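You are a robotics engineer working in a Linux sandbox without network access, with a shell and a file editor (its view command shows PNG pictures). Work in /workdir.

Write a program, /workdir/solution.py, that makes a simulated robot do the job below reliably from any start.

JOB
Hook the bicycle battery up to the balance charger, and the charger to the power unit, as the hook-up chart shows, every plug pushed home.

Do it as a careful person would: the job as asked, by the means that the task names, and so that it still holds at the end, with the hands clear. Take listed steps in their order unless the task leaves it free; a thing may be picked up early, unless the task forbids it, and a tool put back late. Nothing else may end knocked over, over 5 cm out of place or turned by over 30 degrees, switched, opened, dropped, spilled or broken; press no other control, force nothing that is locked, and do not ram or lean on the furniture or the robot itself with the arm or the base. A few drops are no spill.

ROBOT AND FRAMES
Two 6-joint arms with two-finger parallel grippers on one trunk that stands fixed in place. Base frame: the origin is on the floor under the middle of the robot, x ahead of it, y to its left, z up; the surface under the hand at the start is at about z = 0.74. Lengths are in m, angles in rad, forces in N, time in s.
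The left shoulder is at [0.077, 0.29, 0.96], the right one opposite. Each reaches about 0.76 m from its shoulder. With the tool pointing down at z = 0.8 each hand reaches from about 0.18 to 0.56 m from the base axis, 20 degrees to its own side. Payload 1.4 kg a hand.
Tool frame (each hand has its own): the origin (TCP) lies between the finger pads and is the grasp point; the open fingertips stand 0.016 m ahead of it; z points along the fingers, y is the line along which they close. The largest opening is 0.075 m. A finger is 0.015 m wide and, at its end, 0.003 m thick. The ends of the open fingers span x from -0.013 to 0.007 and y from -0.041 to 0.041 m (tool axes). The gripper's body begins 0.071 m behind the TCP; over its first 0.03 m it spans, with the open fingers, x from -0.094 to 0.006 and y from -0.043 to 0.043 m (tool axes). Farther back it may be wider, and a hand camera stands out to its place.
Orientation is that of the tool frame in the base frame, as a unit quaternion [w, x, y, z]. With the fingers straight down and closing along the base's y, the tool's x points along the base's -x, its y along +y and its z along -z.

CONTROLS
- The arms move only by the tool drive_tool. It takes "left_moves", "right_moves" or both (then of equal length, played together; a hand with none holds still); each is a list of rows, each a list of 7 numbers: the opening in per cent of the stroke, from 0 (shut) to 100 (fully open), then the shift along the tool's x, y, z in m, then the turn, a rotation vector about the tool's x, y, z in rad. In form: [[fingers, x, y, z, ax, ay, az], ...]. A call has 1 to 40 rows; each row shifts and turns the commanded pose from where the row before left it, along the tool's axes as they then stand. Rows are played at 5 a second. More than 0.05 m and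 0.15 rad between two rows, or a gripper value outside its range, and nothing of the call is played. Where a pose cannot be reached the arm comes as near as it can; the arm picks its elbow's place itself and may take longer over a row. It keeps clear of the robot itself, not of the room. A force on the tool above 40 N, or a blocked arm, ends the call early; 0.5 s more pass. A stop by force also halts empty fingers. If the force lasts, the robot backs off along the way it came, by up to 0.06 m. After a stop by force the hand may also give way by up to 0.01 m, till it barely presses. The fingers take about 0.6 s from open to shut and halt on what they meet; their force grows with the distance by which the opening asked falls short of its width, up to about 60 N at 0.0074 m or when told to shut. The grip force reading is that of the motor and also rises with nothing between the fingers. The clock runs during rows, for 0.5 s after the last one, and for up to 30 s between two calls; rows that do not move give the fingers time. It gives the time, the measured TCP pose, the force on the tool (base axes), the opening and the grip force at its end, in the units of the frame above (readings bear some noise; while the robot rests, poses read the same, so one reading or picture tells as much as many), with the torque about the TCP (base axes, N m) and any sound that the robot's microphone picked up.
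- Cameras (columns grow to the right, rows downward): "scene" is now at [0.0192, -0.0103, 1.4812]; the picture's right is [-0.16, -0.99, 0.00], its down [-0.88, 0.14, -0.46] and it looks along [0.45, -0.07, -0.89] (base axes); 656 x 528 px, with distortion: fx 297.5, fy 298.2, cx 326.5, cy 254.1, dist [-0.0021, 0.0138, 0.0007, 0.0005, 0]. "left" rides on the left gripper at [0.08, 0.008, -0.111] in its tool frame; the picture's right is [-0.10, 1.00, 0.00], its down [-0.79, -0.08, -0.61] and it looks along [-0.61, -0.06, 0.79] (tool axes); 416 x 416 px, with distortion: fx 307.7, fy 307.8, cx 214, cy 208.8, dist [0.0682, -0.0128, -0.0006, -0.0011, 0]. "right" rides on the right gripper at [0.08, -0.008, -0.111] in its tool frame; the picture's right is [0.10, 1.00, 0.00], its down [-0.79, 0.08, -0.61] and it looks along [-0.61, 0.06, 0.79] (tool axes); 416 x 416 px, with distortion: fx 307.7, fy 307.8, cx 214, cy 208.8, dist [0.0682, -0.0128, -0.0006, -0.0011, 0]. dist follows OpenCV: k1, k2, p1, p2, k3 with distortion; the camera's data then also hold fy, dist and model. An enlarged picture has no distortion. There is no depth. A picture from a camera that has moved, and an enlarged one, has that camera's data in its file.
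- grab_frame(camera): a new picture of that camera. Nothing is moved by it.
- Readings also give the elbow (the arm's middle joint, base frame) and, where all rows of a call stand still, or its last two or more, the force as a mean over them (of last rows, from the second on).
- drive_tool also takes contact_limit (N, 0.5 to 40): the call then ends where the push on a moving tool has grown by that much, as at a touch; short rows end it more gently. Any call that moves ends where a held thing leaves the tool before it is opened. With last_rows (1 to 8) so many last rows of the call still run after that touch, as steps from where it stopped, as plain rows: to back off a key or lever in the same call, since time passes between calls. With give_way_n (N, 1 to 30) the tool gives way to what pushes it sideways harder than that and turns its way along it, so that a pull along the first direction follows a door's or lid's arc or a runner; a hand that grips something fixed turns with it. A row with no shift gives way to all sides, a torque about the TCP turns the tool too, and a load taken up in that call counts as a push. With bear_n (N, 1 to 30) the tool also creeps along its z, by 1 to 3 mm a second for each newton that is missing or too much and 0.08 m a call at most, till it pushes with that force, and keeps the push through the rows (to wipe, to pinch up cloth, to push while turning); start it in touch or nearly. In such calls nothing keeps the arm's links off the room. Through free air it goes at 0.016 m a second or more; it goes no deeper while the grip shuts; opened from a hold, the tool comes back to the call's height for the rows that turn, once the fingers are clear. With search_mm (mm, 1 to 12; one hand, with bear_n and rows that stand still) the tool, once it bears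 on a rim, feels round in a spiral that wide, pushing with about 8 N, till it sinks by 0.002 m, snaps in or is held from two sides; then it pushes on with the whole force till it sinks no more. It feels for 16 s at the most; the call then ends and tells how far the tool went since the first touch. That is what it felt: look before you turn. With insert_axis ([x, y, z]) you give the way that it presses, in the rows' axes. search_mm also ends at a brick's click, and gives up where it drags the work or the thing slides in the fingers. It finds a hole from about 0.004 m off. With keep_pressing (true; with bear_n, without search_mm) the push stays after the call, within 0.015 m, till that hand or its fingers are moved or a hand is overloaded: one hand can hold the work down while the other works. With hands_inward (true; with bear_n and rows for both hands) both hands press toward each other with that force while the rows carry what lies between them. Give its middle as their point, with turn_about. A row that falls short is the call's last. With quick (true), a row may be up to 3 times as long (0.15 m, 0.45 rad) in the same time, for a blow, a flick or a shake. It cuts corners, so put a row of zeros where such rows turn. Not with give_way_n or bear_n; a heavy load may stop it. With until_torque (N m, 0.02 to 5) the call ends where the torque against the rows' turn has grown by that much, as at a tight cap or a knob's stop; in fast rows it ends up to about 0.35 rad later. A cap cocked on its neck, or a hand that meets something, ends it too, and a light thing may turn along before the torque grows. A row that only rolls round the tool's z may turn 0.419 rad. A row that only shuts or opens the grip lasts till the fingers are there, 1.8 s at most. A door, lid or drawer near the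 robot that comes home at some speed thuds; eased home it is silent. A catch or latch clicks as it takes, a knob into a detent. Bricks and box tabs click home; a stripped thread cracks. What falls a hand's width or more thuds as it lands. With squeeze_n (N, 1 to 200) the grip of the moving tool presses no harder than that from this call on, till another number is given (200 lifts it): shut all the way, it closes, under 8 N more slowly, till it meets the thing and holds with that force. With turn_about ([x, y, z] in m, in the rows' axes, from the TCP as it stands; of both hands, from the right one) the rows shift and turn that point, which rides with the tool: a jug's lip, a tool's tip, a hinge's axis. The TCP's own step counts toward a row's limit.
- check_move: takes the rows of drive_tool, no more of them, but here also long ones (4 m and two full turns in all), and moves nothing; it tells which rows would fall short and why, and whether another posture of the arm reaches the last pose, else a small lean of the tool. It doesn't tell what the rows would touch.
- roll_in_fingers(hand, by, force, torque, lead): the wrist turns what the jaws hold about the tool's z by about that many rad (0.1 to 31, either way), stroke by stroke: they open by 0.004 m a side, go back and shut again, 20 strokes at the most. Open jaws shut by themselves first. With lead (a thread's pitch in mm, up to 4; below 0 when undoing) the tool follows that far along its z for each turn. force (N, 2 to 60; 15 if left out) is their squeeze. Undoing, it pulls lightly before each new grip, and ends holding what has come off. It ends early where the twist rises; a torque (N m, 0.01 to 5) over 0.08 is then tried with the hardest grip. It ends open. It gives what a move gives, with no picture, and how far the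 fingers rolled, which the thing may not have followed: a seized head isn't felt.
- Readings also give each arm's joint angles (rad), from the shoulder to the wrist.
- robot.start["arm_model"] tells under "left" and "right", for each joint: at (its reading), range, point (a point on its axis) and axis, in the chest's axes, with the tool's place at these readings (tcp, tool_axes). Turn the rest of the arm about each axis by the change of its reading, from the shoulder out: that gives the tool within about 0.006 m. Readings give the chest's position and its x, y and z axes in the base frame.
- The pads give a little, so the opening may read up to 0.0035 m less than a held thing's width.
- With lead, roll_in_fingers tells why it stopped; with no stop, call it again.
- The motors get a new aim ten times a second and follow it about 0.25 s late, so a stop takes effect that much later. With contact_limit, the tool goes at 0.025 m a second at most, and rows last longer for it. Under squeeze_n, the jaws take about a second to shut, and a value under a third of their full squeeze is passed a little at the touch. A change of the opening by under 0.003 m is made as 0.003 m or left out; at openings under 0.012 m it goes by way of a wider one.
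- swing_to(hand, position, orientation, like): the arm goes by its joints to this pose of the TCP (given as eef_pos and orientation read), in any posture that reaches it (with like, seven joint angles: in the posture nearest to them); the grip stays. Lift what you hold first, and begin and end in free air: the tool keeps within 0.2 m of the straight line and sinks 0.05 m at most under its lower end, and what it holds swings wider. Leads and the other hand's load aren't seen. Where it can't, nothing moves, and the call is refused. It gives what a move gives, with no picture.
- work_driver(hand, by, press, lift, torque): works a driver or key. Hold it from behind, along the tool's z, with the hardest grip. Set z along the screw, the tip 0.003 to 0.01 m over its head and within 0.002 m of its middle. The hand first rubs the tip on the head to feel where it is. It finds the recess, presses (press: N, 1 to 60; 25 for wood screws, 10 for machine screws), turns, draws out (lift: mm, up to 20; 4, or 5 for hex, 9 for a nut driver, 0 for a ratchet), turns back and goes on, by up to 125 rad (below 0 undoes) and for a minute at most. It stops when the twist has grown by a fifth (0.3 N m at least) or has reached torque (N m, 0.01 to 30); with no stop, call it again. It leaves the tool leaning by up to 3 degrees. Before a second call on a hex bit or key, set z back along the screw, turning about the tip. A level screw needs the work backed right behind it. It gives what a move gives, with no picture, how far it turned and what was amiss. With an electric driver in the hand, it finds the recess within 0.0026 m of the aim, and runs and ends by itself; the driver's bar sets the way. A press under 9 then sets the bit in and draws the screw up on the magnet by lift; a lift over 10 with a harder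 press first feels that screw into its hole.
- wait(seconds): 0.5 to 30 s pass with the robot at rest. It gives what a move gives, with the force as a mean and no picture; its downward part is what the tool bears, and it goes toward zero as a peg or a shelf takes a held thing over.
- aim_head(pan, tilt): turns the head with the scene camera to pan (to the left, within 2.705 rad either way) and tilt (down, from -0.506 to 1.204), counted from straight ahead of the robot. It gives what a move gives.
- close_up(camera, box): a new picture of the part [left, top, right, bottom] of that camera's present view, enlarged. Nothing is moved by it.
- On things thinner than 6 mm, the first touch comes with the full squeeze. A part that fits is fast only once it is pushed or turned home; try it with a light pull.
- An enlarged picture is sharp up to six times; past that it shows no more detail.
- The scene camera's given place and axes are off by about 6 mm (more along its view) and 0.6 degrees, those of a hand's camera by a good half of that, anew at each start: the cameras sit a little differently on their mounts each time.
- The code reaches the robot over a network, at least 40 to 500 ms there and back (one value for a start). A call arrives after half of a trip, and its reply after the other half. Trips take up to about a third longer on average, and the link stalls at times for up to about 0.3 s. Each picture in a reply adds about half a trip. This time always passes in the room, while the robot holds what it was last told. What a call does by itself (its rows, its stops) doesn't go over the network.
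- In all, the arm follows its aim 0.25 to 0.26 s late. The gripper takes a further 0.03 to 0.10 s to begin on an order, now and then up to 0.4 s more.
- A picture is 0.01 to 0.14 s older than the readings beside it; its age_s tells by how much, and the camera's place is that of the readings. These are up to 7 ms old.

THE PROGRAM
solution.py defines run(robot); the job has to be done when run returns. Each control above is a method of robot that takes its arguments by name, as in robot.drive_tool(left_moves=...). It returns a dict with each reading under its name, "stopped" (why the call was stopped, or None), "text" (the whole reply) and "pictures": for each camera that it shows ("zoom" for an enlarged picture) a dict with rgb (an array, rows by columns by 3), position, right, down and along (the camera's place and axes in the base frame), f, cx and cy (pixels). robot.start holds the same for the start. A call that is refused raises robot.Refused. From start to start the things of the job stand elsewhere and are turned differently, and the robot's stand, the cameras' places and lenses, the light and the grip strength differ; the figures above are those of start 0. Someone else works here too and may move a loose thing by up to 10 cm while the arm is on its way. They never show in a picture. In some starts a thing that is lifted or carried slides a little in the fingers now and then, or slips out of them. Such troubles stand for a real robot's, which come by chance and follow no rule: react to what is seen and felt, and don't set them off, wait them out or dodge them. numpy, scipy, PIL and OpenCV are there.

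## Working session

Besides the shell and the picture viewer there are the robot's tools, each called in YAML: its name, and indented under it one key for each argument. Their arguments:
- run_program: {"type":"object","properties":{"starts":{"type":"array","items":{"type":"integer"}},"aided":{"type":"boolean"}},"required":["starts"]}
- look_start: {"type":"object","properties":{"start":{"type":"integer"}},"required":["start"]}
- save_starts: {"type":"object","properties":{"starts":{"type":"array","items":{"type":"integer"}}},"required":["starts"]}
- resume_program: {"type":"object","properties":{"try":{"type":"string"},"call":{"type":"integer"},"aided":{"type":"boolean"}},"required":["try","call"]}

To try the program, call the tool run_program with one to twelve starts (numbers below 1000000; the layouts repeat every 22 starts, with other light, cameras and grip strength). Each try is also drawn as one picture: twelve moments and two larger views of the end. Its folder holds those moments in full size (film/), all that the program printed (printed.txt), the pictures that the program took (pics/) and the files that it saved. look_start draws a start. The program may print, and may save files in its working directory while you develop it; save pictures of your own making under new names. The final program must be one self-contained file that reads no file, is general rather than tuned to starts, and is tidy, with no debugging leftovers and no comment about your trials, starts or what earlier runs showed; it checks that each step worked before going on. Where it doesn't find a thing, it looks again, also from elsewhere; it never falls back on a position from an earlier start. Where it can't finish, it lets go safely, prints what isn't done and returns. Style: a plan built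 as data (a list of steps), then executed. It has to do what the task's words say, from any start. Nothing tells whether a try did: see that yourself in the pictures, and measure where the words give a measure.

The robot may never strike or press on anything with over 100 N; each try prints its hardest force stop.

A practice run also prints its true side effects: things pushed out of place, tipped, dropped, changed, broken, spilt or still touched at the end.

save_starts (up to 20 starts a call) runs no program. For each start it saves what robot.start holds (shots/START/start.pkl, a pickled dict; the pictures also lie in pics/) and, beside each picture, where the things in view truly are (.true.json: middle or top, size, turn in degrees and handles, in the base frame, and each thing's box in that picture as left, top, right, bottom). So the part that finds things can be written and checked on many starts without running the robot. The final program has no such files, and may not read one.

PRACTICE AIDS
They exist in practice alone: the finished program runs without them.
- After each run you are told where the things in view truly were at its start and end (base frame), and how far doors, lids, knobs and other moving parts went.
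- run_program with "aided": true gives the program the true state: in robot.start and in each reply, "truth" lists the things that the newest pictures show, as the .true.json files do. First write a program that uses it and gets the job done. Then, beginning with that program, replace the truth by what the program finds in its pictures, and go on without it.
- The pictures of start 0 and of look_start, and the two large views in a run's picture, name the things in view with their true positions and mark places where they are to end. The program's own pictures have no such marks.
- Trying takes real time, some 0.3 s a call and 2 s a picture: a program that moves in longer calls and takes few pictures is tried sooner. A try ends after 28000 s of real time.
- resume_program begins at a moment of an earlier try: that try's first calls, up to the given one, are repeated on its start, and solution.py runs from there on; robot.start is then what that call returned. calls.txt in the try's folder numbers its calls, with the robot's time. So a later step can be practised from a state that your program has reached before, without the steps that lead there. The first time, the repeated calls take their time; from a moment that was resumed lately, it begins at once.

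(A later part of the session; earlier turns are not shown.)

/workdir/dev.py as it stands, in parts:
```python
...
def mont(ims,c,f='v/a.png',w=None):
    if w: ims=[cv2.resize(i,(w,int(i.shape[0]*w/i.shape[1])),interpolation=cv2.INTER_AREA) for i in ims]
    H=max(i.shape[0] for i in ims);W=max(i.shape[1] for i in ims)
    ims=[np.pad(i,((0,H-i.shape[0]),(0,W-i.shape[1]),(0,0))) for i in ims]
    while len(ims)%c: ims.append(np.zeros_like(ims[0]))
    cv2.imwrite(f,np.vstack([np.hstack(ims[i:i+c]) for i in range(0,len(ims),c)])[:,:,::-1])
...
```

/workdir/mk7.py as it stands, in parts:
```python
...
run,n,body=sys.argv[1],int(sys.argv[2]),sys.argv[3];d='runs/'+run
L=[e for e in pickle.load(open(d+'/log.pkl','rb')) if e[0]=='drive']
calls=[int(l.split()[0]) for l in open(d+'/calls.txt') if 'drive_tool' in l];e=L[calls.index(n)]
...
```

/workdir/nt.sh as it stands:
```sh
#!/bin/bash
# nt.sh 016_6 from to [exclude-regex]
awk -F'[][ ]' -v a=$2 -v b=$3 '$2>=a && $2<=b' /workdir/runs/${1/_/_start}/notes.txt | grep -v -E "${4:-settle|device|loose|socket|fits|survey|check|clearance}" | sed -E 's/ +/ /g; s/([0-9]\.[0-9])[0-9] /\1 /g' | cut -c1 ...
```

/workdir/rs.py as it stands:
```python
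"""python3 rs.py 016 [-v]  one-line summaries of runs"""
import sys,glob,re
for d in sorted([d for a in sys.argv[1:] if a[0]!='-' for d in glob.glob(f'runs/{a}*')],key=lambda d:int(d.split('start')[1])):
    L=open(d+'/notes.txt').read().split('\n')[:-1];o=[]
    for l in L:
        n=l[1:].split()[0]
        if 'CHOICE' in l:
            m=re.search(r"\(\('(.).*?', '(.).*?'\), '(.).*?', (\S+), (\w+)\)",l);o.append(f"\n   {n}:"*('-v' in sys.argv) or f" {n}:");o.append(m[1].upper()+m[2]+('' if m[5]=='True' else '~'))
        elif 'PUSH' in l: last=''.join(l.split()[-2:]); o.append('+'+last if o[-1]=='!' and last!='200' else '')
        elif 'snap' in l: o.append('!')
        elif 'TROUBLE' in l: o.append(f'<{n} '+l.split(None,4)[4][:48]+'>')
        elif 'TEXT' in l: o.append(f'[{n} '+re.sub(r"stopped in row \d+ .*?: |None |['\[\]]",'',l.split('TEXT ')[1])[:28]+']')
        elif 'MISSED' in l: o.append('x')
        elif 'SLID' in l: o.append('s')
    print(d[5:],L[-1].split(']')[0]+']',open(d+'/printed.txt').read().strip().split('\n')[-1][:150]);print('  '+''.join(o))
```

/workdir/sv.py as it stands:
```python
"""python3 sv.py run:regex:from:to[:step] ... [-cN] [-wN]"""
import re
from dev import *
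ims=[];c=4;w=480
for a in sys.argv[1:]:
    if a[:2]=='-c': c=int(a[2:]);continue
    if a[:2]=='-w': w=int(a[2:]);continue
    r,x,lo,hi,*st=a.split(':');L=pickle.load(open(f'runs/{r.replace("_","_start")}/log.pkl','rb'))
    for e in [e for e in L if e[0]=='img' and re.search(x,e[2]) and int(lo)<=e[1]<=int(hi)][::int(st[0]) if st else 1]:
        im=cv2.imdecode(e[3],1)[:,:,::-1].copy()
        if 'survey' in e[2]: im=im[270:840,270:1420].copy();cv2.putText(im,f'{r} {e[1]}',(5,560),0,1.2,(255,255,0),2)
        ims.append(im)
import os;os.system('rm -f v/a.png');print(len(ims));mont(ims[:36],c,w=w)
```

run_program:
  starts: [44,46,47,48,51,53,54,56,57,58,60,65]

```text
start 44: the program ran to its end; ended at 709 s after 388 calls; force stops 0; side effects: none; picture: runs/024_start44/film.png
truly, at the start (base frame, m): red lead middle [0.287, 0.139, 0.744]; red plug middle [0.371, 0.229, 0.746], turned -66.0 degrees; red plug middle [0.402, 0.144, 0.746], turned -64.0 degrees; black lead middle [0.295, 0.053, 0.745]; black plug middle [0.406, 0.089, 0.746], turned -96.0 degrees; black plug middle [0.403, -0.002, 0.746], turned -97.0 degrees; yellow lead middle [0.347, -0.05, 0.743]; yellow plug middle [0.464, -0.04, 0.746], turned -109.0 degrees; yellow plug middle [0.434, -0.129, 0.746], turned -109.0 degrees; white lead middle [0.345, -0.331, 0.743]; white plug middle [0.447, -0.272, 0.746], turned -83.0 degrees; white plug middle [0.457, -0.365, 0.746], turned -83.0 degrees; grey bicycle battery middle [0.54, -0.241, 0.78], turned -91.0 degrees; green power unit middle [0.555, 0.225, 0.775], turned -90.0 degrees; blue balance charger middle [0.555, -0.03, 0.761], turned -90.0 degrees; teal cell middle [0.315, 0.423, 0.755], turned -90.0 degrees
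truly, at the end (base frame, m): red lead middle [0.399, 0.15, 0.75]; red plug middle [0.5, 0.253, 0.761], turned -90.0 degrees; red plug middle [0.499, 0.051, 0.761], turned -90.0 degrees; black lead middle [0.398, 0.098, 0.751]; black plug middle [0.5, 0.197, 0.761], turned -90.0 degrees; black plug middle [0.499, -0.003, 0.761], turned -90.0 degrees; yellow lead middle [0.39, -0.136, 0.75]; yellow plug middle [0.497, -0.057, 0.761], turned -90.0 degrees; yellow plug middle [0.489, -0.22, 0.761], turned -89.0 degrees; white lead middle [0.393, -0.194, 0.752]; white plug middle [0.496, -0.111, 0.761], turned -90.0 degrees; white plug middle [0.493, -0.277, 0.761], turned -86.0 degrees; teal cell middle [0.315, 0.423, 0.755], turned -90.0 degrees; teal cell middle [0.315, 0.459, 0.755], turned -90.0 degrees; teal cell middle [0.315, 0.495, 0.755], turned -90.0 degrees; teal cell middle [0.315, 0.531, 0.755], turned -90.0 degrees
All eight plugs are home.

start 46: the program ran to its end; ended at 745 s after 533 calls; force stops 0; side effects: none; picture: runs/024_start46/film.png
truly, at the start (base frame, m): red lead middle [0.243, 0.167, 0.742]; red plug middle [0.34, 0.237, 0.746], turned -77.0 degrees; red plug middle [0.361, 0.146, 0.746], turned -77.0 degrees; black lead middle [0.318, 0.01, 0.744]; black plug middle [0.4, 0.098, 0.746], turned -66.0 degrees; black plug middle [0.437, 0.012, 0.746], turned -67.0 degrees; yellow lead middle [0.332, -0.08, 0.744]; yellow plug middle [0.45, -0.07, 0.746], turned -107.0 degrees; yellow plug middle [0.419, -0.159, 0.746], turned -110.0 degrees; white lead middle [0.303, -0.293, 0.743]; white plug middle [0.412, -0.249, 0.746], turned -92.0 degrees; white plug middle [0.409, -0.343, 0.746], turned -92.0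 degrees; grey bicycle battery middle [0.55, -0.267, 0.78], turned -93.0 degrees; green power unit middle [0.543, 0.211, 0.775], turned -90.0 degrees; blue balance charger middle [0.547, -0.022, 0.761], turned -94.0 degrees; teal cell middle [0.315, 0.423, 0.755], turned -90.0 degrees
truly, at the end (base frame, m): red lead middle [0.397, 0.146, 0.75]; red plug middle [0.5, 0.239, 0.761], turned -90.0 degrees; red plug middle [0.499, 0.055, 0.761], turned -90.0 degrees; black lead middle [0.408, 0.062, 0.75]; black plug middle [0.5, 0.183, 0.761], turned -90.0 degrees; black plug middle [0.499, 0.001, 0.761], turned -89.0 degrees; yellow lead middle [0.425, -0.109, 0.757]; yellow plug middle [0.497, -0.241, 0.761], turned -91.0 degrees; yellow plug middle [0.497, -0.053, 0.761], turned -90.0 degrees; white lead middle [0.397, -0.203, 0.752]; white plug middle [0.496, -0.107, 0.761], turned -90.0 degrees; white plug middle [0.496, -0.297, 0.761], turned -91.0 degrees; teal cell middle [0.315, 0.423, 0.755], turned -90.0 degrees; teal cell middle [0.315, 0.459, 0.755], turned -90.0 degrees; teal cell middle [0.315, 0.495, 0.755], turned -90.0 degrees; teal cell middle [0.315, 0.531, 0.755], turned -90.0 degrees
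All eight plugs are home.

start 47: the program ran to its end; ended at 765 s after 559 calls; force stops 1, the hardest at 40 N; side effects: none; picture: runs/024_start47/film.png
truly, at the start (base frame, m): red lead middle [0.235, 0.172, 0.741]; red plug middle [0.321, 0.256, 0.746], turned -69.0 degrees; red plug middle [0.355, 0.168, 0.746], turned -69.0 degrees; black lead middle [0.308, 0.19, 0.744]; black plug middle [0.43, 0.193, 0.746], turned -113.0 degrees; black plug middle [0.393, 0.107, 0.746], turned -113.0 degrees; yellow lead middle [0.347, -0.051, 0.747]; yellow plug middle [0.424, 0.035, 0.746], turned -65.0 degrees; yellow plug middle [0.463, -0.051, 0.746], turned -65.0 degrees; white lead middle [0.253, -0.065, 0.742]; white plug middle [0.354, -0.006, 0.746], turned -83.0 degrees; white plug middle [0.365, -0.099, 0.746], turned -83.0 degrees; green power unit middle [0.544, 0.33, 0.775], turned -86.0 degrees; blue balance charger middle [0.551, 0.072, 0.761], turned -88.0 degrees; grey bicycle battery middle [0.547, -0.177, 0.78], turned -89.0 degrees; teal cell middle [0.315, 0.523, 0.755], turned -90.0 degrees
truly, at the end (base frame, m): red lead middle [0.4, 0.256, 0.75]; red plug middle [0.5, 0.361, 0.761], turned -90.0 degrees; red plug middle [0.499, 0.155, 0.761], turned -90.0 degrees; black lead middle [0.399, 0.202, 0.752]; black plug middle [0.499, 0.305, 0.761], turned -89.0 degrees; black plug middle [0.499, 0.101, 0.761], turned -90.0 degrees; yellow lead middle [0.399, -0.05, 0.755]; yellow plug middle [0.497, 0.046, 0.761], turned -89.0 degrees; yellow plug middle [0.497, -0.148, 0.761], turned -90.0 degrees; white lead middle [0.397, -0.105, 0.75]; white plug middle [0.496, -0.007, 0.761], turned -90.0 degrees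; white plug middle [0.496, -0.204, 0.761], turned -93.0 degrees; teal cell middle [0.315, 0.523, 0.755], turned -90.0 degrees; teal cell middle [0.315, 0.559, 0.755], turned -90.0 degrees; teal cell middle [0.315, 0.595, 0.755], turned -90.0 degrees; cell rest middle [0.315, 0.595, 0.745], turned -90.0 degrees
shift_plug: stopped in row 4 (right hand): the force on the tool passed its limit at 40 N (the readings are from after the stop); the commanded pose is now the measured one
All eight plugs are home.

start 48: the program ran to its end; ended at 692 s after 464 calls; force stops 1, the hardest at 40 N; side effects: none; picture: runs/024_start48/film.png
truly, at the start (base frame, m): red lead middle [0.316, 0.302, 0.743]; red plug middle [0.434, 0.278, 0.746], turned -125.0 degrees; red plug middle [0.381, 0.201, 0.746], turned -124.0 degrees; black lead middle [0.346, 0.077, 0.746]; black plug middle [0.443, 0.145, 0.746], turned -80.0 degrees; black plug middle [0.46, 0.052, 0.746], turned -80.0 degrees; yellow lead middle [0.338, -0.069, 0.743]; yellow plug middle [0.395, 0.034, 0.746], turned -52.0 degrees; yellow plug middle [0.452, -0.04, 0.746], turned -52.0 degrees; white lead middle [0.279, -0.274, 0.743]; white plug middle [0.393, -0.248, 0.746], turned -101.0 degrees; white plug middle [0.376, -0.34, 0.746], turned -101.0 degrees; teal cell middle [0.315, 0.459, 0.755], turned -90.0 degrees; teal cell middle [0.315, 0.423, 0.755], turned -90.0 degrees; teal cell middle [0.315, 0.495, 0.755], turned -90.0 degrees; teal cell middle [0.315, 0.531, 0.755], turned -90.0 degrees
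truly, at the end (base frame, m): red lead middle [0.403, 0.157, 0.75]; red plug middle [0.5, 0.269, 0.761], turned -90.0 degrees; red plug middle [0.5, 0.051, 0.761], turned -90.0 degrees; black lead middle [0.421, 0.102, 0.762]; black plug middle [0.499, -0.003, 0.761], turned -90.0 degrees; black plug middle [0.499, 0.213, 0.761], turned -89.0 degrees; yellow lead middle [0.402, -0.169, 0.751]; yellow plug middle [0.497, -0.057, 0.761], turned -90.0 degrees; yellow plug middle [0.497, -0.28, 0.761], turned -90.0 degrees; white lead middle [0.403, -0.225, 0.749]; white plug middle [0.496, -0.111, 0.761], turned -90.0 degrees; white plug middle [0.496, -0.336, 0.761], turned -90.0 degrees; teal cell middle [0.315, 0.423, 0.755], turned -90.0 degrees; teal cell middle [0.315, 0.459, 0.755], turned -90.0 degrees; teal cell middle [0.315, 0.495, 0.755], turned -90.0 degrees; teal cell middle [0.315, 0.531, 0.755], turned -90.0 degrees
shift_plug: stopped in row 1 (left hand): the force on the tool passed its limit at 40 N (the readings are from after the stop); the commanded pose is now the measured one
All eight plugs are home.

start 51: the program ran to its end; ended at 773 s after 560 calls; force stops 0; side effects: none; picture: runs/024_start51/film.png
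truly, at the start (base frame, m): red lead middle [0.358, 0.206, 0.743]; red plug middle [0.443, 0.29, 0.746], turned -69.0 degrees; red plug middle [0.478, 0.203, 0.746], turned -69.0 degrees; black lead middle [0.392, 0.042, 0.743]; black plug middle [0.498, 0.099, 0.746], turned -85.0 degrees; black plug middle [0.506, 0.006, 0.746], turned -85.0 degrees; yellow lead middle [0.323, -0.01, 0.744]; yellow plug middle [0.437, 0.021, 0.746], turned -98.0 degrees; yellow plug middle [0.423, -0.072, 0.746], turned -98.0 degrees; white lead middle [0.387, -0.254, 0.743]; white plug middle [0.491, -0.199, 0.746], turned -86.0 degrees; white plug middle [0.498, -0.293, 0.746], turned -86.0 degrees; grey bicycle battery middle [0.598, -0.185, 0.78], turned -95.0 degrees; green power unit middle [0.597, 0.241, 0.775], turned -85.0 degrees; blue balance charger middle [0.597, 0.031, 0.761], turned -91.0 degrees; teal cell middle [0.365, 0.473, 0.755], turned -90.0 degrees
truly, at the end (base frame, m): red lead middle [0.444, 0.194, 0.751]; red plug middle [0.55, 0.274, 0.761], turned -90.0 degrees; red plug middle [0.549, 0.111, 0.761], turned -90.0 degrees; black lead middle [0.444, 0.135, 0.749]; black plug middle [0.549, 0.218, 0.761], turned -91.0 degrees; black plug middle [0.549, 0.057, 0.761], turned -90.0 degrees; yellow lead middle [0.464, -0.08, 0.751]; yellow plug middle [0.547, -0.161, 0.761], turned -91.0 degrees; yellow plug middle [0.547, 0.003, 0.761], turned -89.0 degrees; white lead middle [0.444, -0.135, 0.75]; white plug middle [0.546, -0.051, 0.761], turned -90.0 degrees; white plug middle [0.546, -0.217, 0.761], turned -90.0 degrees; teal cell middle [0.365, 0.473, 0.755], turned -90.0 degrees; teal cell middle [0.365, 0.509, 0.755], turned -90.0 degrees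; teal cell middle [0.365, 0.545, 0.755], turned -90.0 degrees; cell rest middle [0.365, 0.545, 0.745], turned -90.0 degrees
shift_plug: the yellow plug sits askew in the fingers
All eight plugs are home.

start 53: the program ran to its end; ended at 634 s after 446 calls; force stops 0; side effects: none; picture: runs/024_start53/film.png
truly, at the start (base frame, m): red lead middle [0.234, 0.196, 0.741]; red plug middle [0.323, 0.277, 0.746], turned -71.0 degrees; red plug middle [0.354, 0.188, 0.746], turned -71.0 degrees; black lead middle [0.335, 0.128, 0.743]; black plug middle [0.451, 0.171, 0.746], turned -98.0 degrees; black plug middle [0.438, 0.078, 0.746], turned -98.0 degrees; yellow lead middle [0.313, -0.102, 0.743]; yellow plug middle [0.408, -0.036, 0.746], turned -87.0 degrees; yellow plug middle [0.428, -0.128, 0.746], turned -79.0 degrees; white lead middle [0.273, -0.115, 0.744]; white plug middle [0.386, -0.084, 0.746], turned -98.0 degrees; white plug middle [0.372, -0.177, 0.746], turned -99.0 degrees; grey bicycle battery middle [0.544, -0.194, 0.78], turned -84.0 degrees; blue balance charger middle [0.545, 0.015, 0.761], turned -92.0 degrees; green power unit middle [0.551, 0.275, 0.775], turned -93.0 degrees; teal cell middle [0.315, 0.473, 0.755], turned -90.0 degrees
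truly, at the end (base frame, m): red lead middle [0.4, 0.198, 0.75]; red plug middle [0.5, 0.301, 0.761], turned -90.0 degrees; red plug middle [0.499, 0.094, 0.761], turned -90.0 degrees; black lead middle [0.4, 0.138, 0.749]; black plug middle [0.5, 0.245, 0.761], turned -90.0 degrees; black plug middle [0.499, 0.04, 0.761], turned -90.0 degrees; yellow lead middle [0.392, -0.09, 0.75]; yellow plug middle [0.497, -0.014, 0.761], turned -90.0 degrees; yellow plug middle [0.497, -0.163, 0.761], turned -90.0 degrees; white lead middle [0.392, -0.144, 0.751]; white plug middle [0.496, -0.068, 0.761], turned -90.0 degrees; white plug middle [0.496, -0.219, 0.761], turned -91.0 degrees; teal cell middle [0.315, 0.473, 0.755], turned -90.0 degrees; teal cell middle [0.315, 0.509, 0.755], turned -90.0 degrees; teal cell middle [0.315, 0.545, 0.755], turned -90.0 degrees; cell rest middle [0.315, 0.545, 0.745], turned -90.0 degrees
All eight plugs are home.

start 54: the program ran to its end; ended at 650 s after 486 calls; force stops 0; side effects: none; picture: runs/024_start54/film.png
truly, at the start (base frame, m): red lead middle [0.255, 0.256, 0.743]; red plug middle [0.374, 0.238, 0.746], turned -122.0 degrees; red plug middle [0.324, 0.158, 0.746], turned -122.0 degrees; black lead middle [0.24, 0.056, 0.743]; black plug middle [0.346, 0.111, 0.746], turned -86.0 degrees; black plug middle [0.353, 0.017, 0.746], turned -86.0 degrees; yellow lead middle [0.264, -0.107, 0.747]; yellow plug middle [0.358, -0.044, 0.746], turned -95.0 degrees; yellow plug middle [0.349, -0.138, 0.746], turned -95.0 degrees; white lead middle [0.231, -0.222, 0.743]; white plug middle [0.295, -0.124, 0.746], turned -56.0 degrees; white plug middle [0.347, -0.202, 0.746], turned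 -56.0 degrees; grey bicycle battery middle [0.496, -0.238, 0.78], turned -91.0 degrees; blue balance charger middle [0.505, -0.03, 0.761], turned -90.0 degrees; green power unit middle [0.498, 0.223, 0.775], turned -92.0 degrees; teal cell middle [0.265, 0.423, 0.755], turned -90.0 degrees
truly, at the end (base frame, m): red lead middle [0.348, 0.151, 0.751]; red plug middle [0.45, 0.249, 0.761], turned -90.0 degrees; red plug middle [0.449, 0.051, 0.761], turned -91.0 degrees; black lead middle [0.348, 0.095, 0.749]; black plug middle [0.449, 0.193, 0.761], turned -90.0 degrees; black plug middle [0.449, -0.003, 0.761], turned -90.0 degrees; yellow lead middle [0.361, -0.159, 0.754]; yellow plug middle [0.447, -0.058, 0.761], turned -90.0 degrees; yellow plug middle [0.447, -0.212, 0.761], turned -90.0 degrees; white lead middle [0.343, -0.189, 0.75]; white plug middle [0.446, -0.111, 0.761], turned -90.0 degrees; white plug middle [0.446, -0.267, 0.761], turned -93.0 degrees; teal cell middle [0.265, 0.459, 0.755], turned -90.0 degrees; teal cell middle [0.265, 0.423, 0.755], turned -90.0 degrees; teal cell middle [0.265, 0.495, 0.755], turned -90.0 degrees; teal cell middle [0.265, 0.531, 0.755], turned -90.0 degrees
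All eight plugs are home.

start 56: the program ran to its end; ended at 764 s after 499 calls; force stops 0; side effects: none; picture: runs/024_start56/film.png
truly, at the start (base frame, m): red lead middle [0.389, 0.271, 0.743]; red plug middle [0.469, 0.36, 0.746], turned -65.0 degrees; black lead middle [0.356, 0.14, 0.743]; black plug middle [0.474, 0.159, 0.746], turned -103.0 degrees; black plug middle [0.452, 0.069, 0.746], turned -104.0 degrees; yellow lead middle [0.396, 0.033, 0.744]; yellow plug middle [0.509, 0.007, 0.746], turned -127.0 degrees; yellow plug middle [0.455, -0.07, 0.746], turned -126.0 degrees; white lead middle [0.28, -0.084, 0.741]; white plug middle [0.395, -0.101, 0.746], turned -122.0 degrees; white plug middle [0.346, -0.181, 0.746], turned -122.0 degrees; blue balance charger middle [0.602, 0.062, 0.761], turned -90.0 degrees; green power unit middle [0.603, 0.306, 0.775], turned -92.0 degrees; torch middle [0.596, -0.527, 1.119], turned 0.0 degrees; teal cell middle [0.365, 0.523, 0.755], turned -90.0 degrees
truly, at the end (base frame, m): red lead middle [0.447, 0.239, 0.751]; red plug middle [0.55, 0.332, 0.761], turned -90.0 degrees; red plug middle [0.55, 0.144, 0.761], turned -90.0 degrees; black lead middle [0.447, 0.182, 0.75]; black plug middle [0.55, 0.276, 0.761], turned -90.0 degrees; black plug middle [0.549, 0.09, 0.761], turned -90.0 degrees; yellow lead middle [0.451, -0.073, 0.75]; yellow plug middle [0.547, 0.036, 0.761], turned -90.0 degrees; yellow plug middle [0.547, -0.177, 0.761], turned -90.0 degrees; white lead middle [0.451, -0.124, 0.752]; white plug middle [0.546, -0.018, 0.761], turned -90.0 degrees; white plug middle [0.546, -0.233, 0.761], turned -91.0 degrees; teal cell middle [0.365, 0.523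, 0.755], turned -90.0 degrees; teal cell middle [0.365, 0.559, 0.755], turned -90.0 degrees; teal cell middle [0.365, 0.595, 0.755], turned -90.0 degrees; cell rest middle [0.365, 0.595, 0.745], turned -90.0 degrees
All eight plugs are home.

start 57: the program ran to its end; ended at 787 s after 434 calls; force stops 0; side effects: none; picture: runs/024_start57/film.png
truly, at the start (base frame, m): red lead middle [0.369, 0.285, 0.743]; red plug middle [0.439, 0.187, 0.746], turned -121.0 degrees; black lead middle [0.387, 0.093, 0.743]; black plug middle [0.5, 0.132, 0.746], turned -94.0 degrees; black plug middle [0.494, 0.039, 0.746], turned -94.0 degrees; yellow lead middle [0.336, 0.033, 0.744]; yellow plug middle [0.454, 0.081, 0.746], turned -89.0 degrees; yellow plug middle [0.431, -0.018, 0.746], turned -83.0 degrees; white lead middle [0.287, -0.156, 0.741]; white plug middle [0.404, -0.153, 0.746], turned -112.0 degrees; white plug middle [0.369, -0.24, 0.746], turned -112.0 degrees; grey bicycle battery middle [0.593, -0.21, 0.78], turned -85.0 degrees; green power unit middle [0.596, 0.258, 0.775], turned -92.0 degrees; teal cell middle [0.365, 0.473, 0.755], turned -90.0 degrees; blue balance charger middle [0.605, 0.02, 0.761], turned -90.0 degrees; teal cell middle [0.365, 0.509, 0.755], turned -90.0 degrees
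truly, at the end (base frame, m): red lead middle [0.446, 0.194, 0.751]; red plug middle [0.549, 0.284, 0.761], turned -90.0 degrees; red plug middle [0.55, 0.101, 0.761], turned -90.0 degrees; black lead middle [0.446, 0.135, 0.749]; black plug middle [0.55, 0.228, 0.761], turned -90.0 degrees; black plug middle [0.55, 0.047, 0.761], turned -90.0 degrees; yellow lead middle [0.444, -0.094, 0.752]; yellow plug middle [0.547, -0.007, 0.761], turned -90.0 degrees; yellow plug middle [0.546, -0.179, 0.761], turned -90.0 degrees; white lead middle [0.445, -0.15, 0.75]; white plug middle [0.546, -0.061, 0.761], turned -90.0 degrees; white plug middle [0.546, -0.234, 0.761], turned -91.0 degrees; teal cell middle [0.365, 0.473, 0.755], turned -90.0 degrees; teal cell middle [0.365, 0.509, 0.755], turned -90.0 degrees; teal cell middle [0.365, 0.545, 0.755], turned -90.0 degrees; cell rest middle [0.365, 0.545, 0.745], turned -90.0 degrees
shift_plug: the fingers do not get round the yellow plug
All eight plugs are home.

start 58: the program ran to its end; ended at 578 s after 423 calls; force stops 0; side effects: none; picture: runs/024_start58/film.png
truly, at the start (base frame, m): red lead middle [0.29, 0.263, 0.742]; red plug middle [0.398, 0.315, 0.746], turned -87.0 degrees; red plug middle [0.402, 0.221, 0.746], turned -87.0 degrees; black lead middle [0.351, 0.15, 0.743]; black plug middle [0.468, 0.179, 0.746], turned -99.0 degrees; black plug middle [0.452, 0.086, 0.746], turned -98.0 degrees; yellow lead middle [0.371, 0.075, 0.744]; yellow plug middle [0.467, 0.14, 0.746], turned -81.0 degrees; yellow plug middle [0.487, 0.049, 0.746], turned -79.0 degrees; white lead middle [0.315, -0.124, 0.743]; white plug middle [0.367, -0.019, 0.746], turned -50.0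 degrees; white plug middle [0.428, -0.092, 0.746], turned -50.0 degrees; grey bicycle battery middle [0.593, -0.179, 0.78], turned -88.0 degrees; blue balance charger middle [0.603, 0.069, 0.761], turned -91.0 degrees; green power unit middle [0.603, 0.335, 0.775], turned -88.0 degrees; teal cell middle [0.365, 0.523, 0.755], turned -90.0 degrees
truly, at the end (base frame, m): red lead middle [0.451, 0.258, 0.75]; red plug middle [0.55, 0.364, 0.761], turned -90.0 degrees; red plug middle [0.549, 0.149, 0.761], turned -91.0 degrees; black lead middle [0.451, 0.201, 0.751]; black plug middle [0.55, 0.308, 0.761], turned -90.0 degrees; black plug middle [0.549, 0.095, 0.761], turned -90.0 degrees; yellow lead middle [0.447, -0.054, 0.751]; yellow plug middle [0.547, 0.041, 0.761], turned -90.0 degrees; yellow plug middle [0.547, -0.148, 0.761], turned -90.0 degrees; white lead middle [0.447, -0.11, 0.749]; white plug middle [0.546, -0.013, 0.761], turned -90.0 degrees; white plug middle [0.546, -0.204, 0.761], turned -92.0 degrees; teal cell middle [0.365, 0.523, 0.755], turned -90.0 degrees; teal cell middle [0.365, 0.559, 0.755], turned -90.0 degrees; teal cell middle [0.365, 0.595, 0.755], turned -90.0 degrees; cell rest middle [0.365, 0.595, 0.745], turned -90.0 degrees
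All eight plugs are home.

start 60: the program ran to its end; ended at 561 s after 434 calls; force stops 0; side effects: none; picture: runs/024_start60/film.png
truly, at the start (base frame, m): red lead middle [0.332, 0.278, 0.743]; red plug middle [0.439, 0.332, 0.746], turned -87.0 degrees; red plug middle [0.445, 0.238, 0.746], turned -87.0 degrees; black lead middle [0.3, 0.091, 0.743]; black plug middle [0.405, 0.15, 0.746], turned -83.0 degrees; black plug middle [0.415, 0.057, 0.746], turned -83.0 degrees; yellow lead middle [0.304, -0.09, 0.744]; yellow plug middle [0.376, 0.003, 0.746], turned -61.0 degrees; yellow plug middle [0.422, -0.079, 0.746], turned -61.0 degrees; white lead middle [0.303, -0.171, 0.744]; white plug middle [0.419, -0.184, 0.746], turned -120.0 degrees; white plug middle [0.371, -0.266, 0.746], turned -120.0 degrees; grey bicycle battery middle [0.535, -0.224, 0.78], turned -93.0 degrees; blue balance charger middle [0.548, 0.023, 0.761], turned -92.0 degrees; green power unit middle [0.55, 0.266, 0.775], turned -90.0 degrees; teal cell middle [0.315, 0.473, 0.755], turned -90.0 degrees
truly, at the end (base frame, m): red lead middle [0.397, 0.2, 0.75]; red plug middle [0.499, 0.293, 0.761], turned -90.0 degrees; red plug middle [0.499, 0.103, 0.761], turned -91.0 degrees; black lead middle [0.397, 0.142, 0.751]; black plug middle [0.5, 0.237, 0.761], turned -90.0 degrees; black plug middle [0.499, 0.048, 0.761], turned -90.0 degrees; yellow lead middle [0.396, -0.106, 0.751]; yellow plug middle [0.496, -0.006, 0.761], turned -86.0 degrees; yellow plug middle [0.496, -0.201, 0.761], turned -91.0 degrees; white lead middle [0.398, -0.154, 0.75]; white plug middle [0.496, -0.06, 0.761], turned -90.0 degrees; white plug middle [0.496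, -0.257, 0.761], turned -90.0 degrees; teal cell middle [0.315, 0.473, 0.755], turned -90.0 degrees; teal cell middle [0.315, 0.509, 0.755], turned -90.0 degrees; teal cell middle [0.315, 0.545, 0.755], turned -90.0 degrees; cell rest middle [0.315, 0.545, 0.745], turned -90.0 degrees
All eight plugs are home.

start 65: the program ran to its end; ended at 671 s after 444 calls; force stops 0; side effects: none; picture: runs/024_start65/film.png
truly, at the start (base frame, m): red lead middle [0.316, 0.312, 0.743]; red plug middle [0.421, 0.37, 0.746], turned -84.0 degrees; red plug middle [0.43, 0.276, 0.746], turned -84.0 degrees; black lead middle [0.34, 0.17, 0.743]; black plug middle [0.457, 0.196, 0.746], turned -101.0 degrees; black plug middle [0.439, 0.104, 0.746], turned -101.0 degrees; yellow lead middle [0.366, -0.025, 0.745]; yellow plug middle [0.462, 0.045, 0.746], turned -76.0 degrees; yellow plug middle [0.48, -0.048, 0.746], turned -79.0 degrees; white lead middle [0.357, -0.132, 0.744]; white plug middle [0.467, -0.122, 0.746], turned -111.0 degrees; white plug middle [0.447, -0.218, 0.746], turned -112.0 degrees; green power unit middle [0.6, 0.326, 0.775], turned -88.0 degrees; teal cell middle [0.365, 0.523, 0.755], turned -90.0 degrees; blue balance charger middle [0.6, 0.065, 0.761], turned -93.0 degrees; grey bicycle battery middle [0.59, -0.189, 0.78], turned -91.0 degrees
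truly, at the end (base frame, m): red lead middle [0.451, 0.253, 0.75]; red plug middle [0.55, 0.356, 0.761], turned -90.0 degrees; red plug middle [0.55, 0.145, 0.761], turned -91.0 degrees; black lead middle [0.45, 0.195, 0.751]; black plug middle [0.55, 0.3, 0.761], turned -90.0 degrees; black plug middle [0.549, 0.091, 0.761], turned -90.0 degrees; yellow lead middle [0.448, -0.064, 0.751]; yellow plug middle [0.547, 0.037, 0.761], turned -90.0 degrees; yellow plug middle [0.546, -0.163, 0.761], turned -90.0 degrees; white lead middle [0.449, -0.114, 0.75]; white plug middle [0.546, -0.017, 0.761], turned -90.0 degrees; white plug middle [0.546, -0.219, 0.761], turned -90.0 degrees; teal cell middle [0.365, 0.523, 0.755], turned -90.0 degrees; teal cell middle [0.365, 0.559, 0.755], turned -90.0 degrees; teal cell middle [0.365, 0.595, 0.755], turned -90.0 degrees; cell rest middle [0.365, 0.595, 0.745], turned -90.0 degrees
All eight plugs are home.
```

```bash
cd /workdir; python3 rs.py 024
```

```text
024_start44 [388 706] All eight plugs are home.
   26:Cr~ 47:Cy! 88:By!+140 127:Cws! 170:Bw!+140 213:Cb!+202 258:Cr! 299:Pb!+202 344:Pr!+202
024_start46 [533 744] All eight plugs are home.
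   30:Cb~ 51:Cy~ 71:Bws!+140 113:Cys! 158:By~ 181:Cws! 222:Byx! 286:Cbs!+202 337:Pr~ 359:Pr!+202 404:Cr~ 426:Pb~ 448:Cr!+202 493:Pb!
024_start47 [559 764] All eight plugs are home.
   32:Cw~ 54:Cw! 95:Bw~ 116:Bw~[127 the force on the tool passed]<127 stopped in row 4 (right hand): the force on the > 145:Bw~ 170:Cy! 213:Bws! 256:By~ 278:By!+140 321:Cr~ 342:Cbs!+202 387:Crx! 449:Pb!+202 495:Pr~ 515:Pr!+202
024_start48 [464 691] All eight plugs are home.
   26:Cb~ 48:Bws!+202 97:Cws! 140:By! 183:Cy! 225:Cb! 268:Pb~ 291:Pb!+223 337:Pr~ 359:Cr! 401:Pr[411 the force on the tool passed]<411 stopped in row 1 (left hand): the force on the t> 420:Pr!+202
024_start51 [560 773] All eight plugs are home.
   34:Cy~ 55:Bys<71 the yellow plug sits askew in the fingers> 82:Cw~ 104:Byx! 168:Cw~ 188:Cw~ 208:Bws!+202 256:Cb~ 278:Cy! 323:Cw! 366:Cb! 408:Pr!+140 452:Pb~ 474:Cr!+202 517:Pb!+202
024_start53 [446 633] All eight plugs are home.
   28:Cy! 73:Bw!+202 116:Cws! 159:By~ 181:By! 227:Cr~ 248:Cb! 291:Pb!+202 336:Cr! 381:Pr~ 401:Pr!+202
024_start54 [486 649] All eight plugs are home.
   26:Bw!+140 75:Cw~ 97:Cy! 140:By~ 162:Cwx! 223:Bys!+202 267:Cb! 310:Pr!+202 356:Cr~ 377:Pb~ 398:Cr!+202 443:Pb!+202
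024_start56 [499 763] All eight plugs are home.
   26:Cb~ 48:Cy~ 70:Cy~ 91:Cy~ 111:Cws! 153:Cb~ 174:By! 217:Bw!+140 261:Cy! 305:Cb! 347:Pr!+202 392:Pb~ 412:Cr! 454:Pbs!+202
024_start57 [434 784] All eight plugs are home.
   26:Cy~ 48:Cw! 91:Bw!+202 134:By<154 the fingers do not get round the yellow plug> 161:By!+140 213:Cy!+202 259:Cb!+223 305:Pr!+202 348:Cr! 391:Pb!
024_start58 [423 578] All eight plugs are home.
   26:Cy~ 47:Bw!+140 90:Cw!+202 134:By!+140 177:Cy! 221:Cb! 266:Prs!+202 311:Cr~ 333:Pb!+202 379:Cr!
024_start60 [434 560] All eight plugs are home.
   26:Cw~ 48:Cy!+140 90:By~ 112:Cws! 155:Bys!+140 199:Bw!+140 242:Cb! 286:Pr! 331:Cr~ 353:Pb! 394:Cr!
024_start65 [444 669] All eight plugs are home.
   26:Cws!+202 71:Cy! 113:Bys!+202 160:Bw!+140 203:Cbxx!+202 293:Pr! 336:Cr~ 357:Pb!+202 402:Cr!
```

```bash
cd /workdir; cat > last.py <<'E'
"""python3 last.py 024  -> last survey of each run"""
import re,glob
from dev import *
ims=[]
for d in sorted([d for a in sys.argv[1:] for d in glob.glob(f'runs/{a}*')],key=lambda d:int(d.split('start')[1])):
    L=pickle.load(open(d+'/log.pkl','rb'));e=[e for e in L if e[0]=='img' and 'survey' in e[2]][-1]
    im=cv2.imdecode(e[3],1)[:,:,::-1][270:760,270:1420].copy();cv2.putText(im,d[5:],(5,480),0,1.2,(255,255,0),2);ims.append(im)
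mont(ims,3,w=660)
E
python3 last.py 024; ./nt.sh 024_47 116 135; ./nt.sh 024_48 401 416
```

```text
[116 165] CHOICE (('battery', 'white'), 'right', 0.006, False) tilt 30.0 cost 1.0 space 4.3 [ 440.9 -108.25] -2.1 -> [401.0 -58.25]
[118 176] plug 0.8 [ 3.4 1.3 -1.3 0.0 1.0 0.02]
[122 180] plug 0.7 [-0.5 0.0 -0.4 -0.0 0.2 0.06]
[125 184] plug 0.6 [-0.5 -2.3 -0.9 -0.1 -0.2 2.59]
[125 184] grasp miss [ 1.5 2.5 1.2 0.1 0.0 -2.7 ]
[126 186] gap 20.00
[127 187] TEXT stopped in row 4 (right hand): the force on the tool passed its limit at 40 N (the readings are from after the stop); the commanded pos
[127 187] TROUBLE shift_plug stopped in row 4 (right hand): the force on the tool passed its limit at 40 N (the readings are from after the stop); the
[401 600] CHOICE (('power unit', 'red'), 'left', 0, True) tilt 35.0 cost 0.4 space 69.6 [440.8 287.59] 49.7 -> [485.4 264.56]
[403 609] plug 0.9 [ 5.3 1.4 -3.8 0.0 0.5 0.01]
[407 613] plug 0.8 [ 0.2 0.6 0.7 0.0 -0.2 0.12]
[410 617] plug 0.8 [ 0.1 0.8 -1.5 -0.0 -0.5 0.28]
[410 617] grasp miss [-0.6 -0.0 0.5 0.0 0.8 -0.39]
[411 618] TEXT stopped in row 1 (left hand): the force on the tool passed its limit at 40 N (the readings are from after the stop); the commanded pose
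[411 618] TROUBLE shift_plug stopped in row 1 (left hand): the force on the tool passed its limit at 40 N (the readings are from after the stop); the 
```

View /workdir/v/a.png

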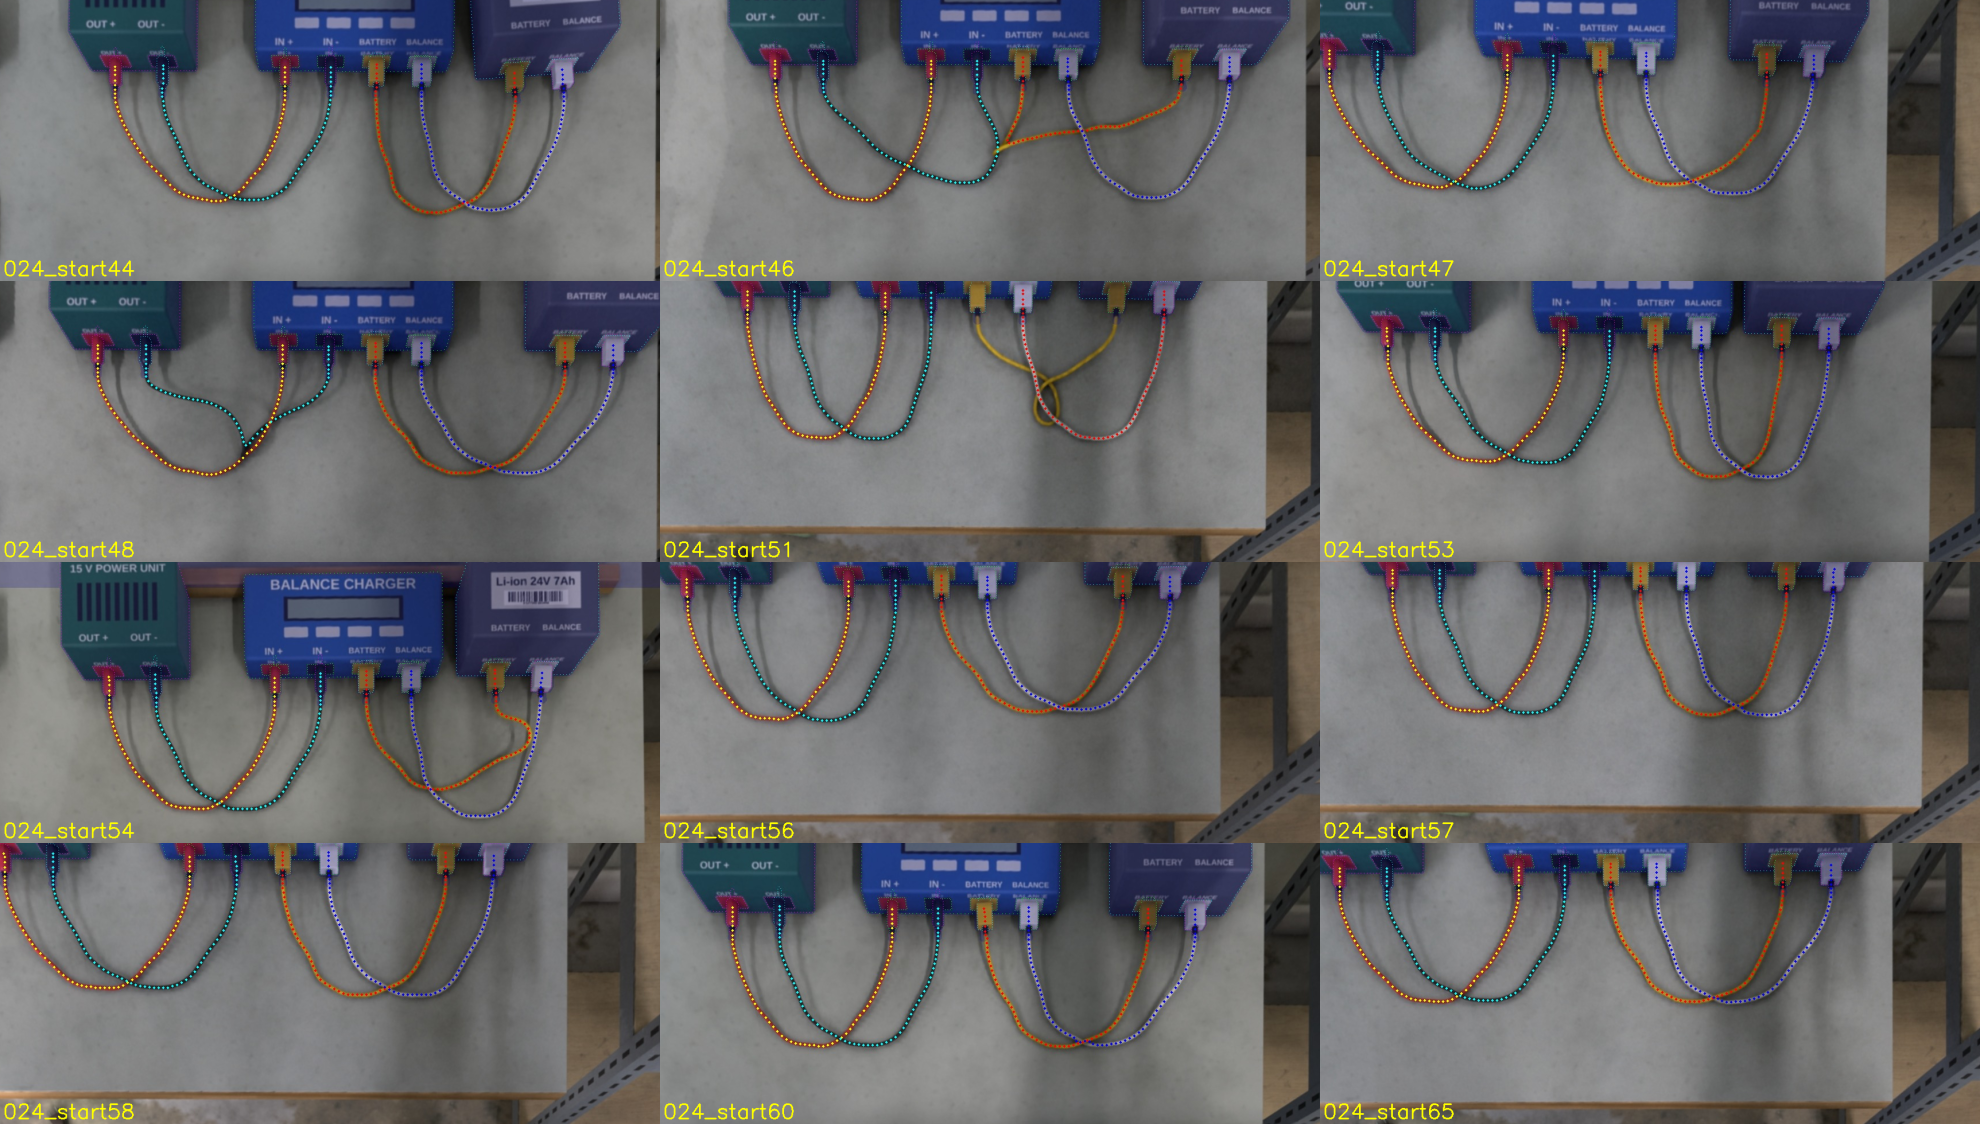

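```bash
cd /workdir; python3 sv.py 024_46:survey:20:340 024_51:survey:20:330 024_48:survey:20:200 -c4 -w500; grep -E "tops|CHOICE" runs/024_start46/notes.txt | head -18 | cut -c1-170
```

```text
24
[9 6] tops {'yb': 'by'} [('charger', 'black')]
[29 40] tops {'yb': 'by'} [('charger', 'black')]
[30 40] CHOICE (('charger', 'black'), 'right', 0.0, False) tilt 30.00 cost 0.89 space 50.98 [428.53   9.83] 23.50 -> [391.79 -90.17]
[50 76] tops {'yb': 'y'} [('charger', 'yellow')]
[51 76] CHOICE (('charger', 'yellow'), 'right', 0.006, False) tilt 30.00 cost 1.07 space 3.06 [446.52 -63.98] -16.75 -> [ 436.81 -183.98]
[70 112] tops {} []
[71 112] CHOICE (('battery', 'white'), 'right', 0, True) tilt 38.00 cost 0.47 space 141.44 [ 405.28 -340.56] -2.86 -> [ 486.4  -288.75]
[112 166] tops {} []
[113 166] CHOICE (('charger', 'yellow'), 'right', 0, True) tilt 30.00 cost 0.50 space 42.21 [ 413.61 -151.3 ] -8.63 -> [483.59 -40.54]
[157 225] tops {} []
[158 225] CHOICE (('battery', 'yellow'), 'right', 0.0, False) tilt 30.00 cost 0.81 space 37.96 [ 422.55 -146.81] -69.40 -> [ 437.57 -166.81]
[180 269] tops {} []
[181 269] CHOICE (('charger', 'white'), 'right', 0, True) tilt 30.00 cost 0.48 space 64.48 [ 409.18 -244.06] -11.30 -> [ 493.85 -103.41]
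[221 322] tops {} []
[222 322] CHOICE (('battery', 'yellow'), 'right', 0, True) tilt 38.00 cost 0.48 space 25.09 [ 433.81 -161.54] -29.51 -> [ 492.55 -240.27]
[285 396] tops {'yb': 'y', 'wy': 'w'} []
[286 396] CHOICE (('charger', 'black'), 'left', 0, True) tilt 30.00 cost 0.67 space 5.36 [387.82 -96.74] -0.91 -> [489.67   4.42]
[332 460] tops {'wy': 'w'} []
```

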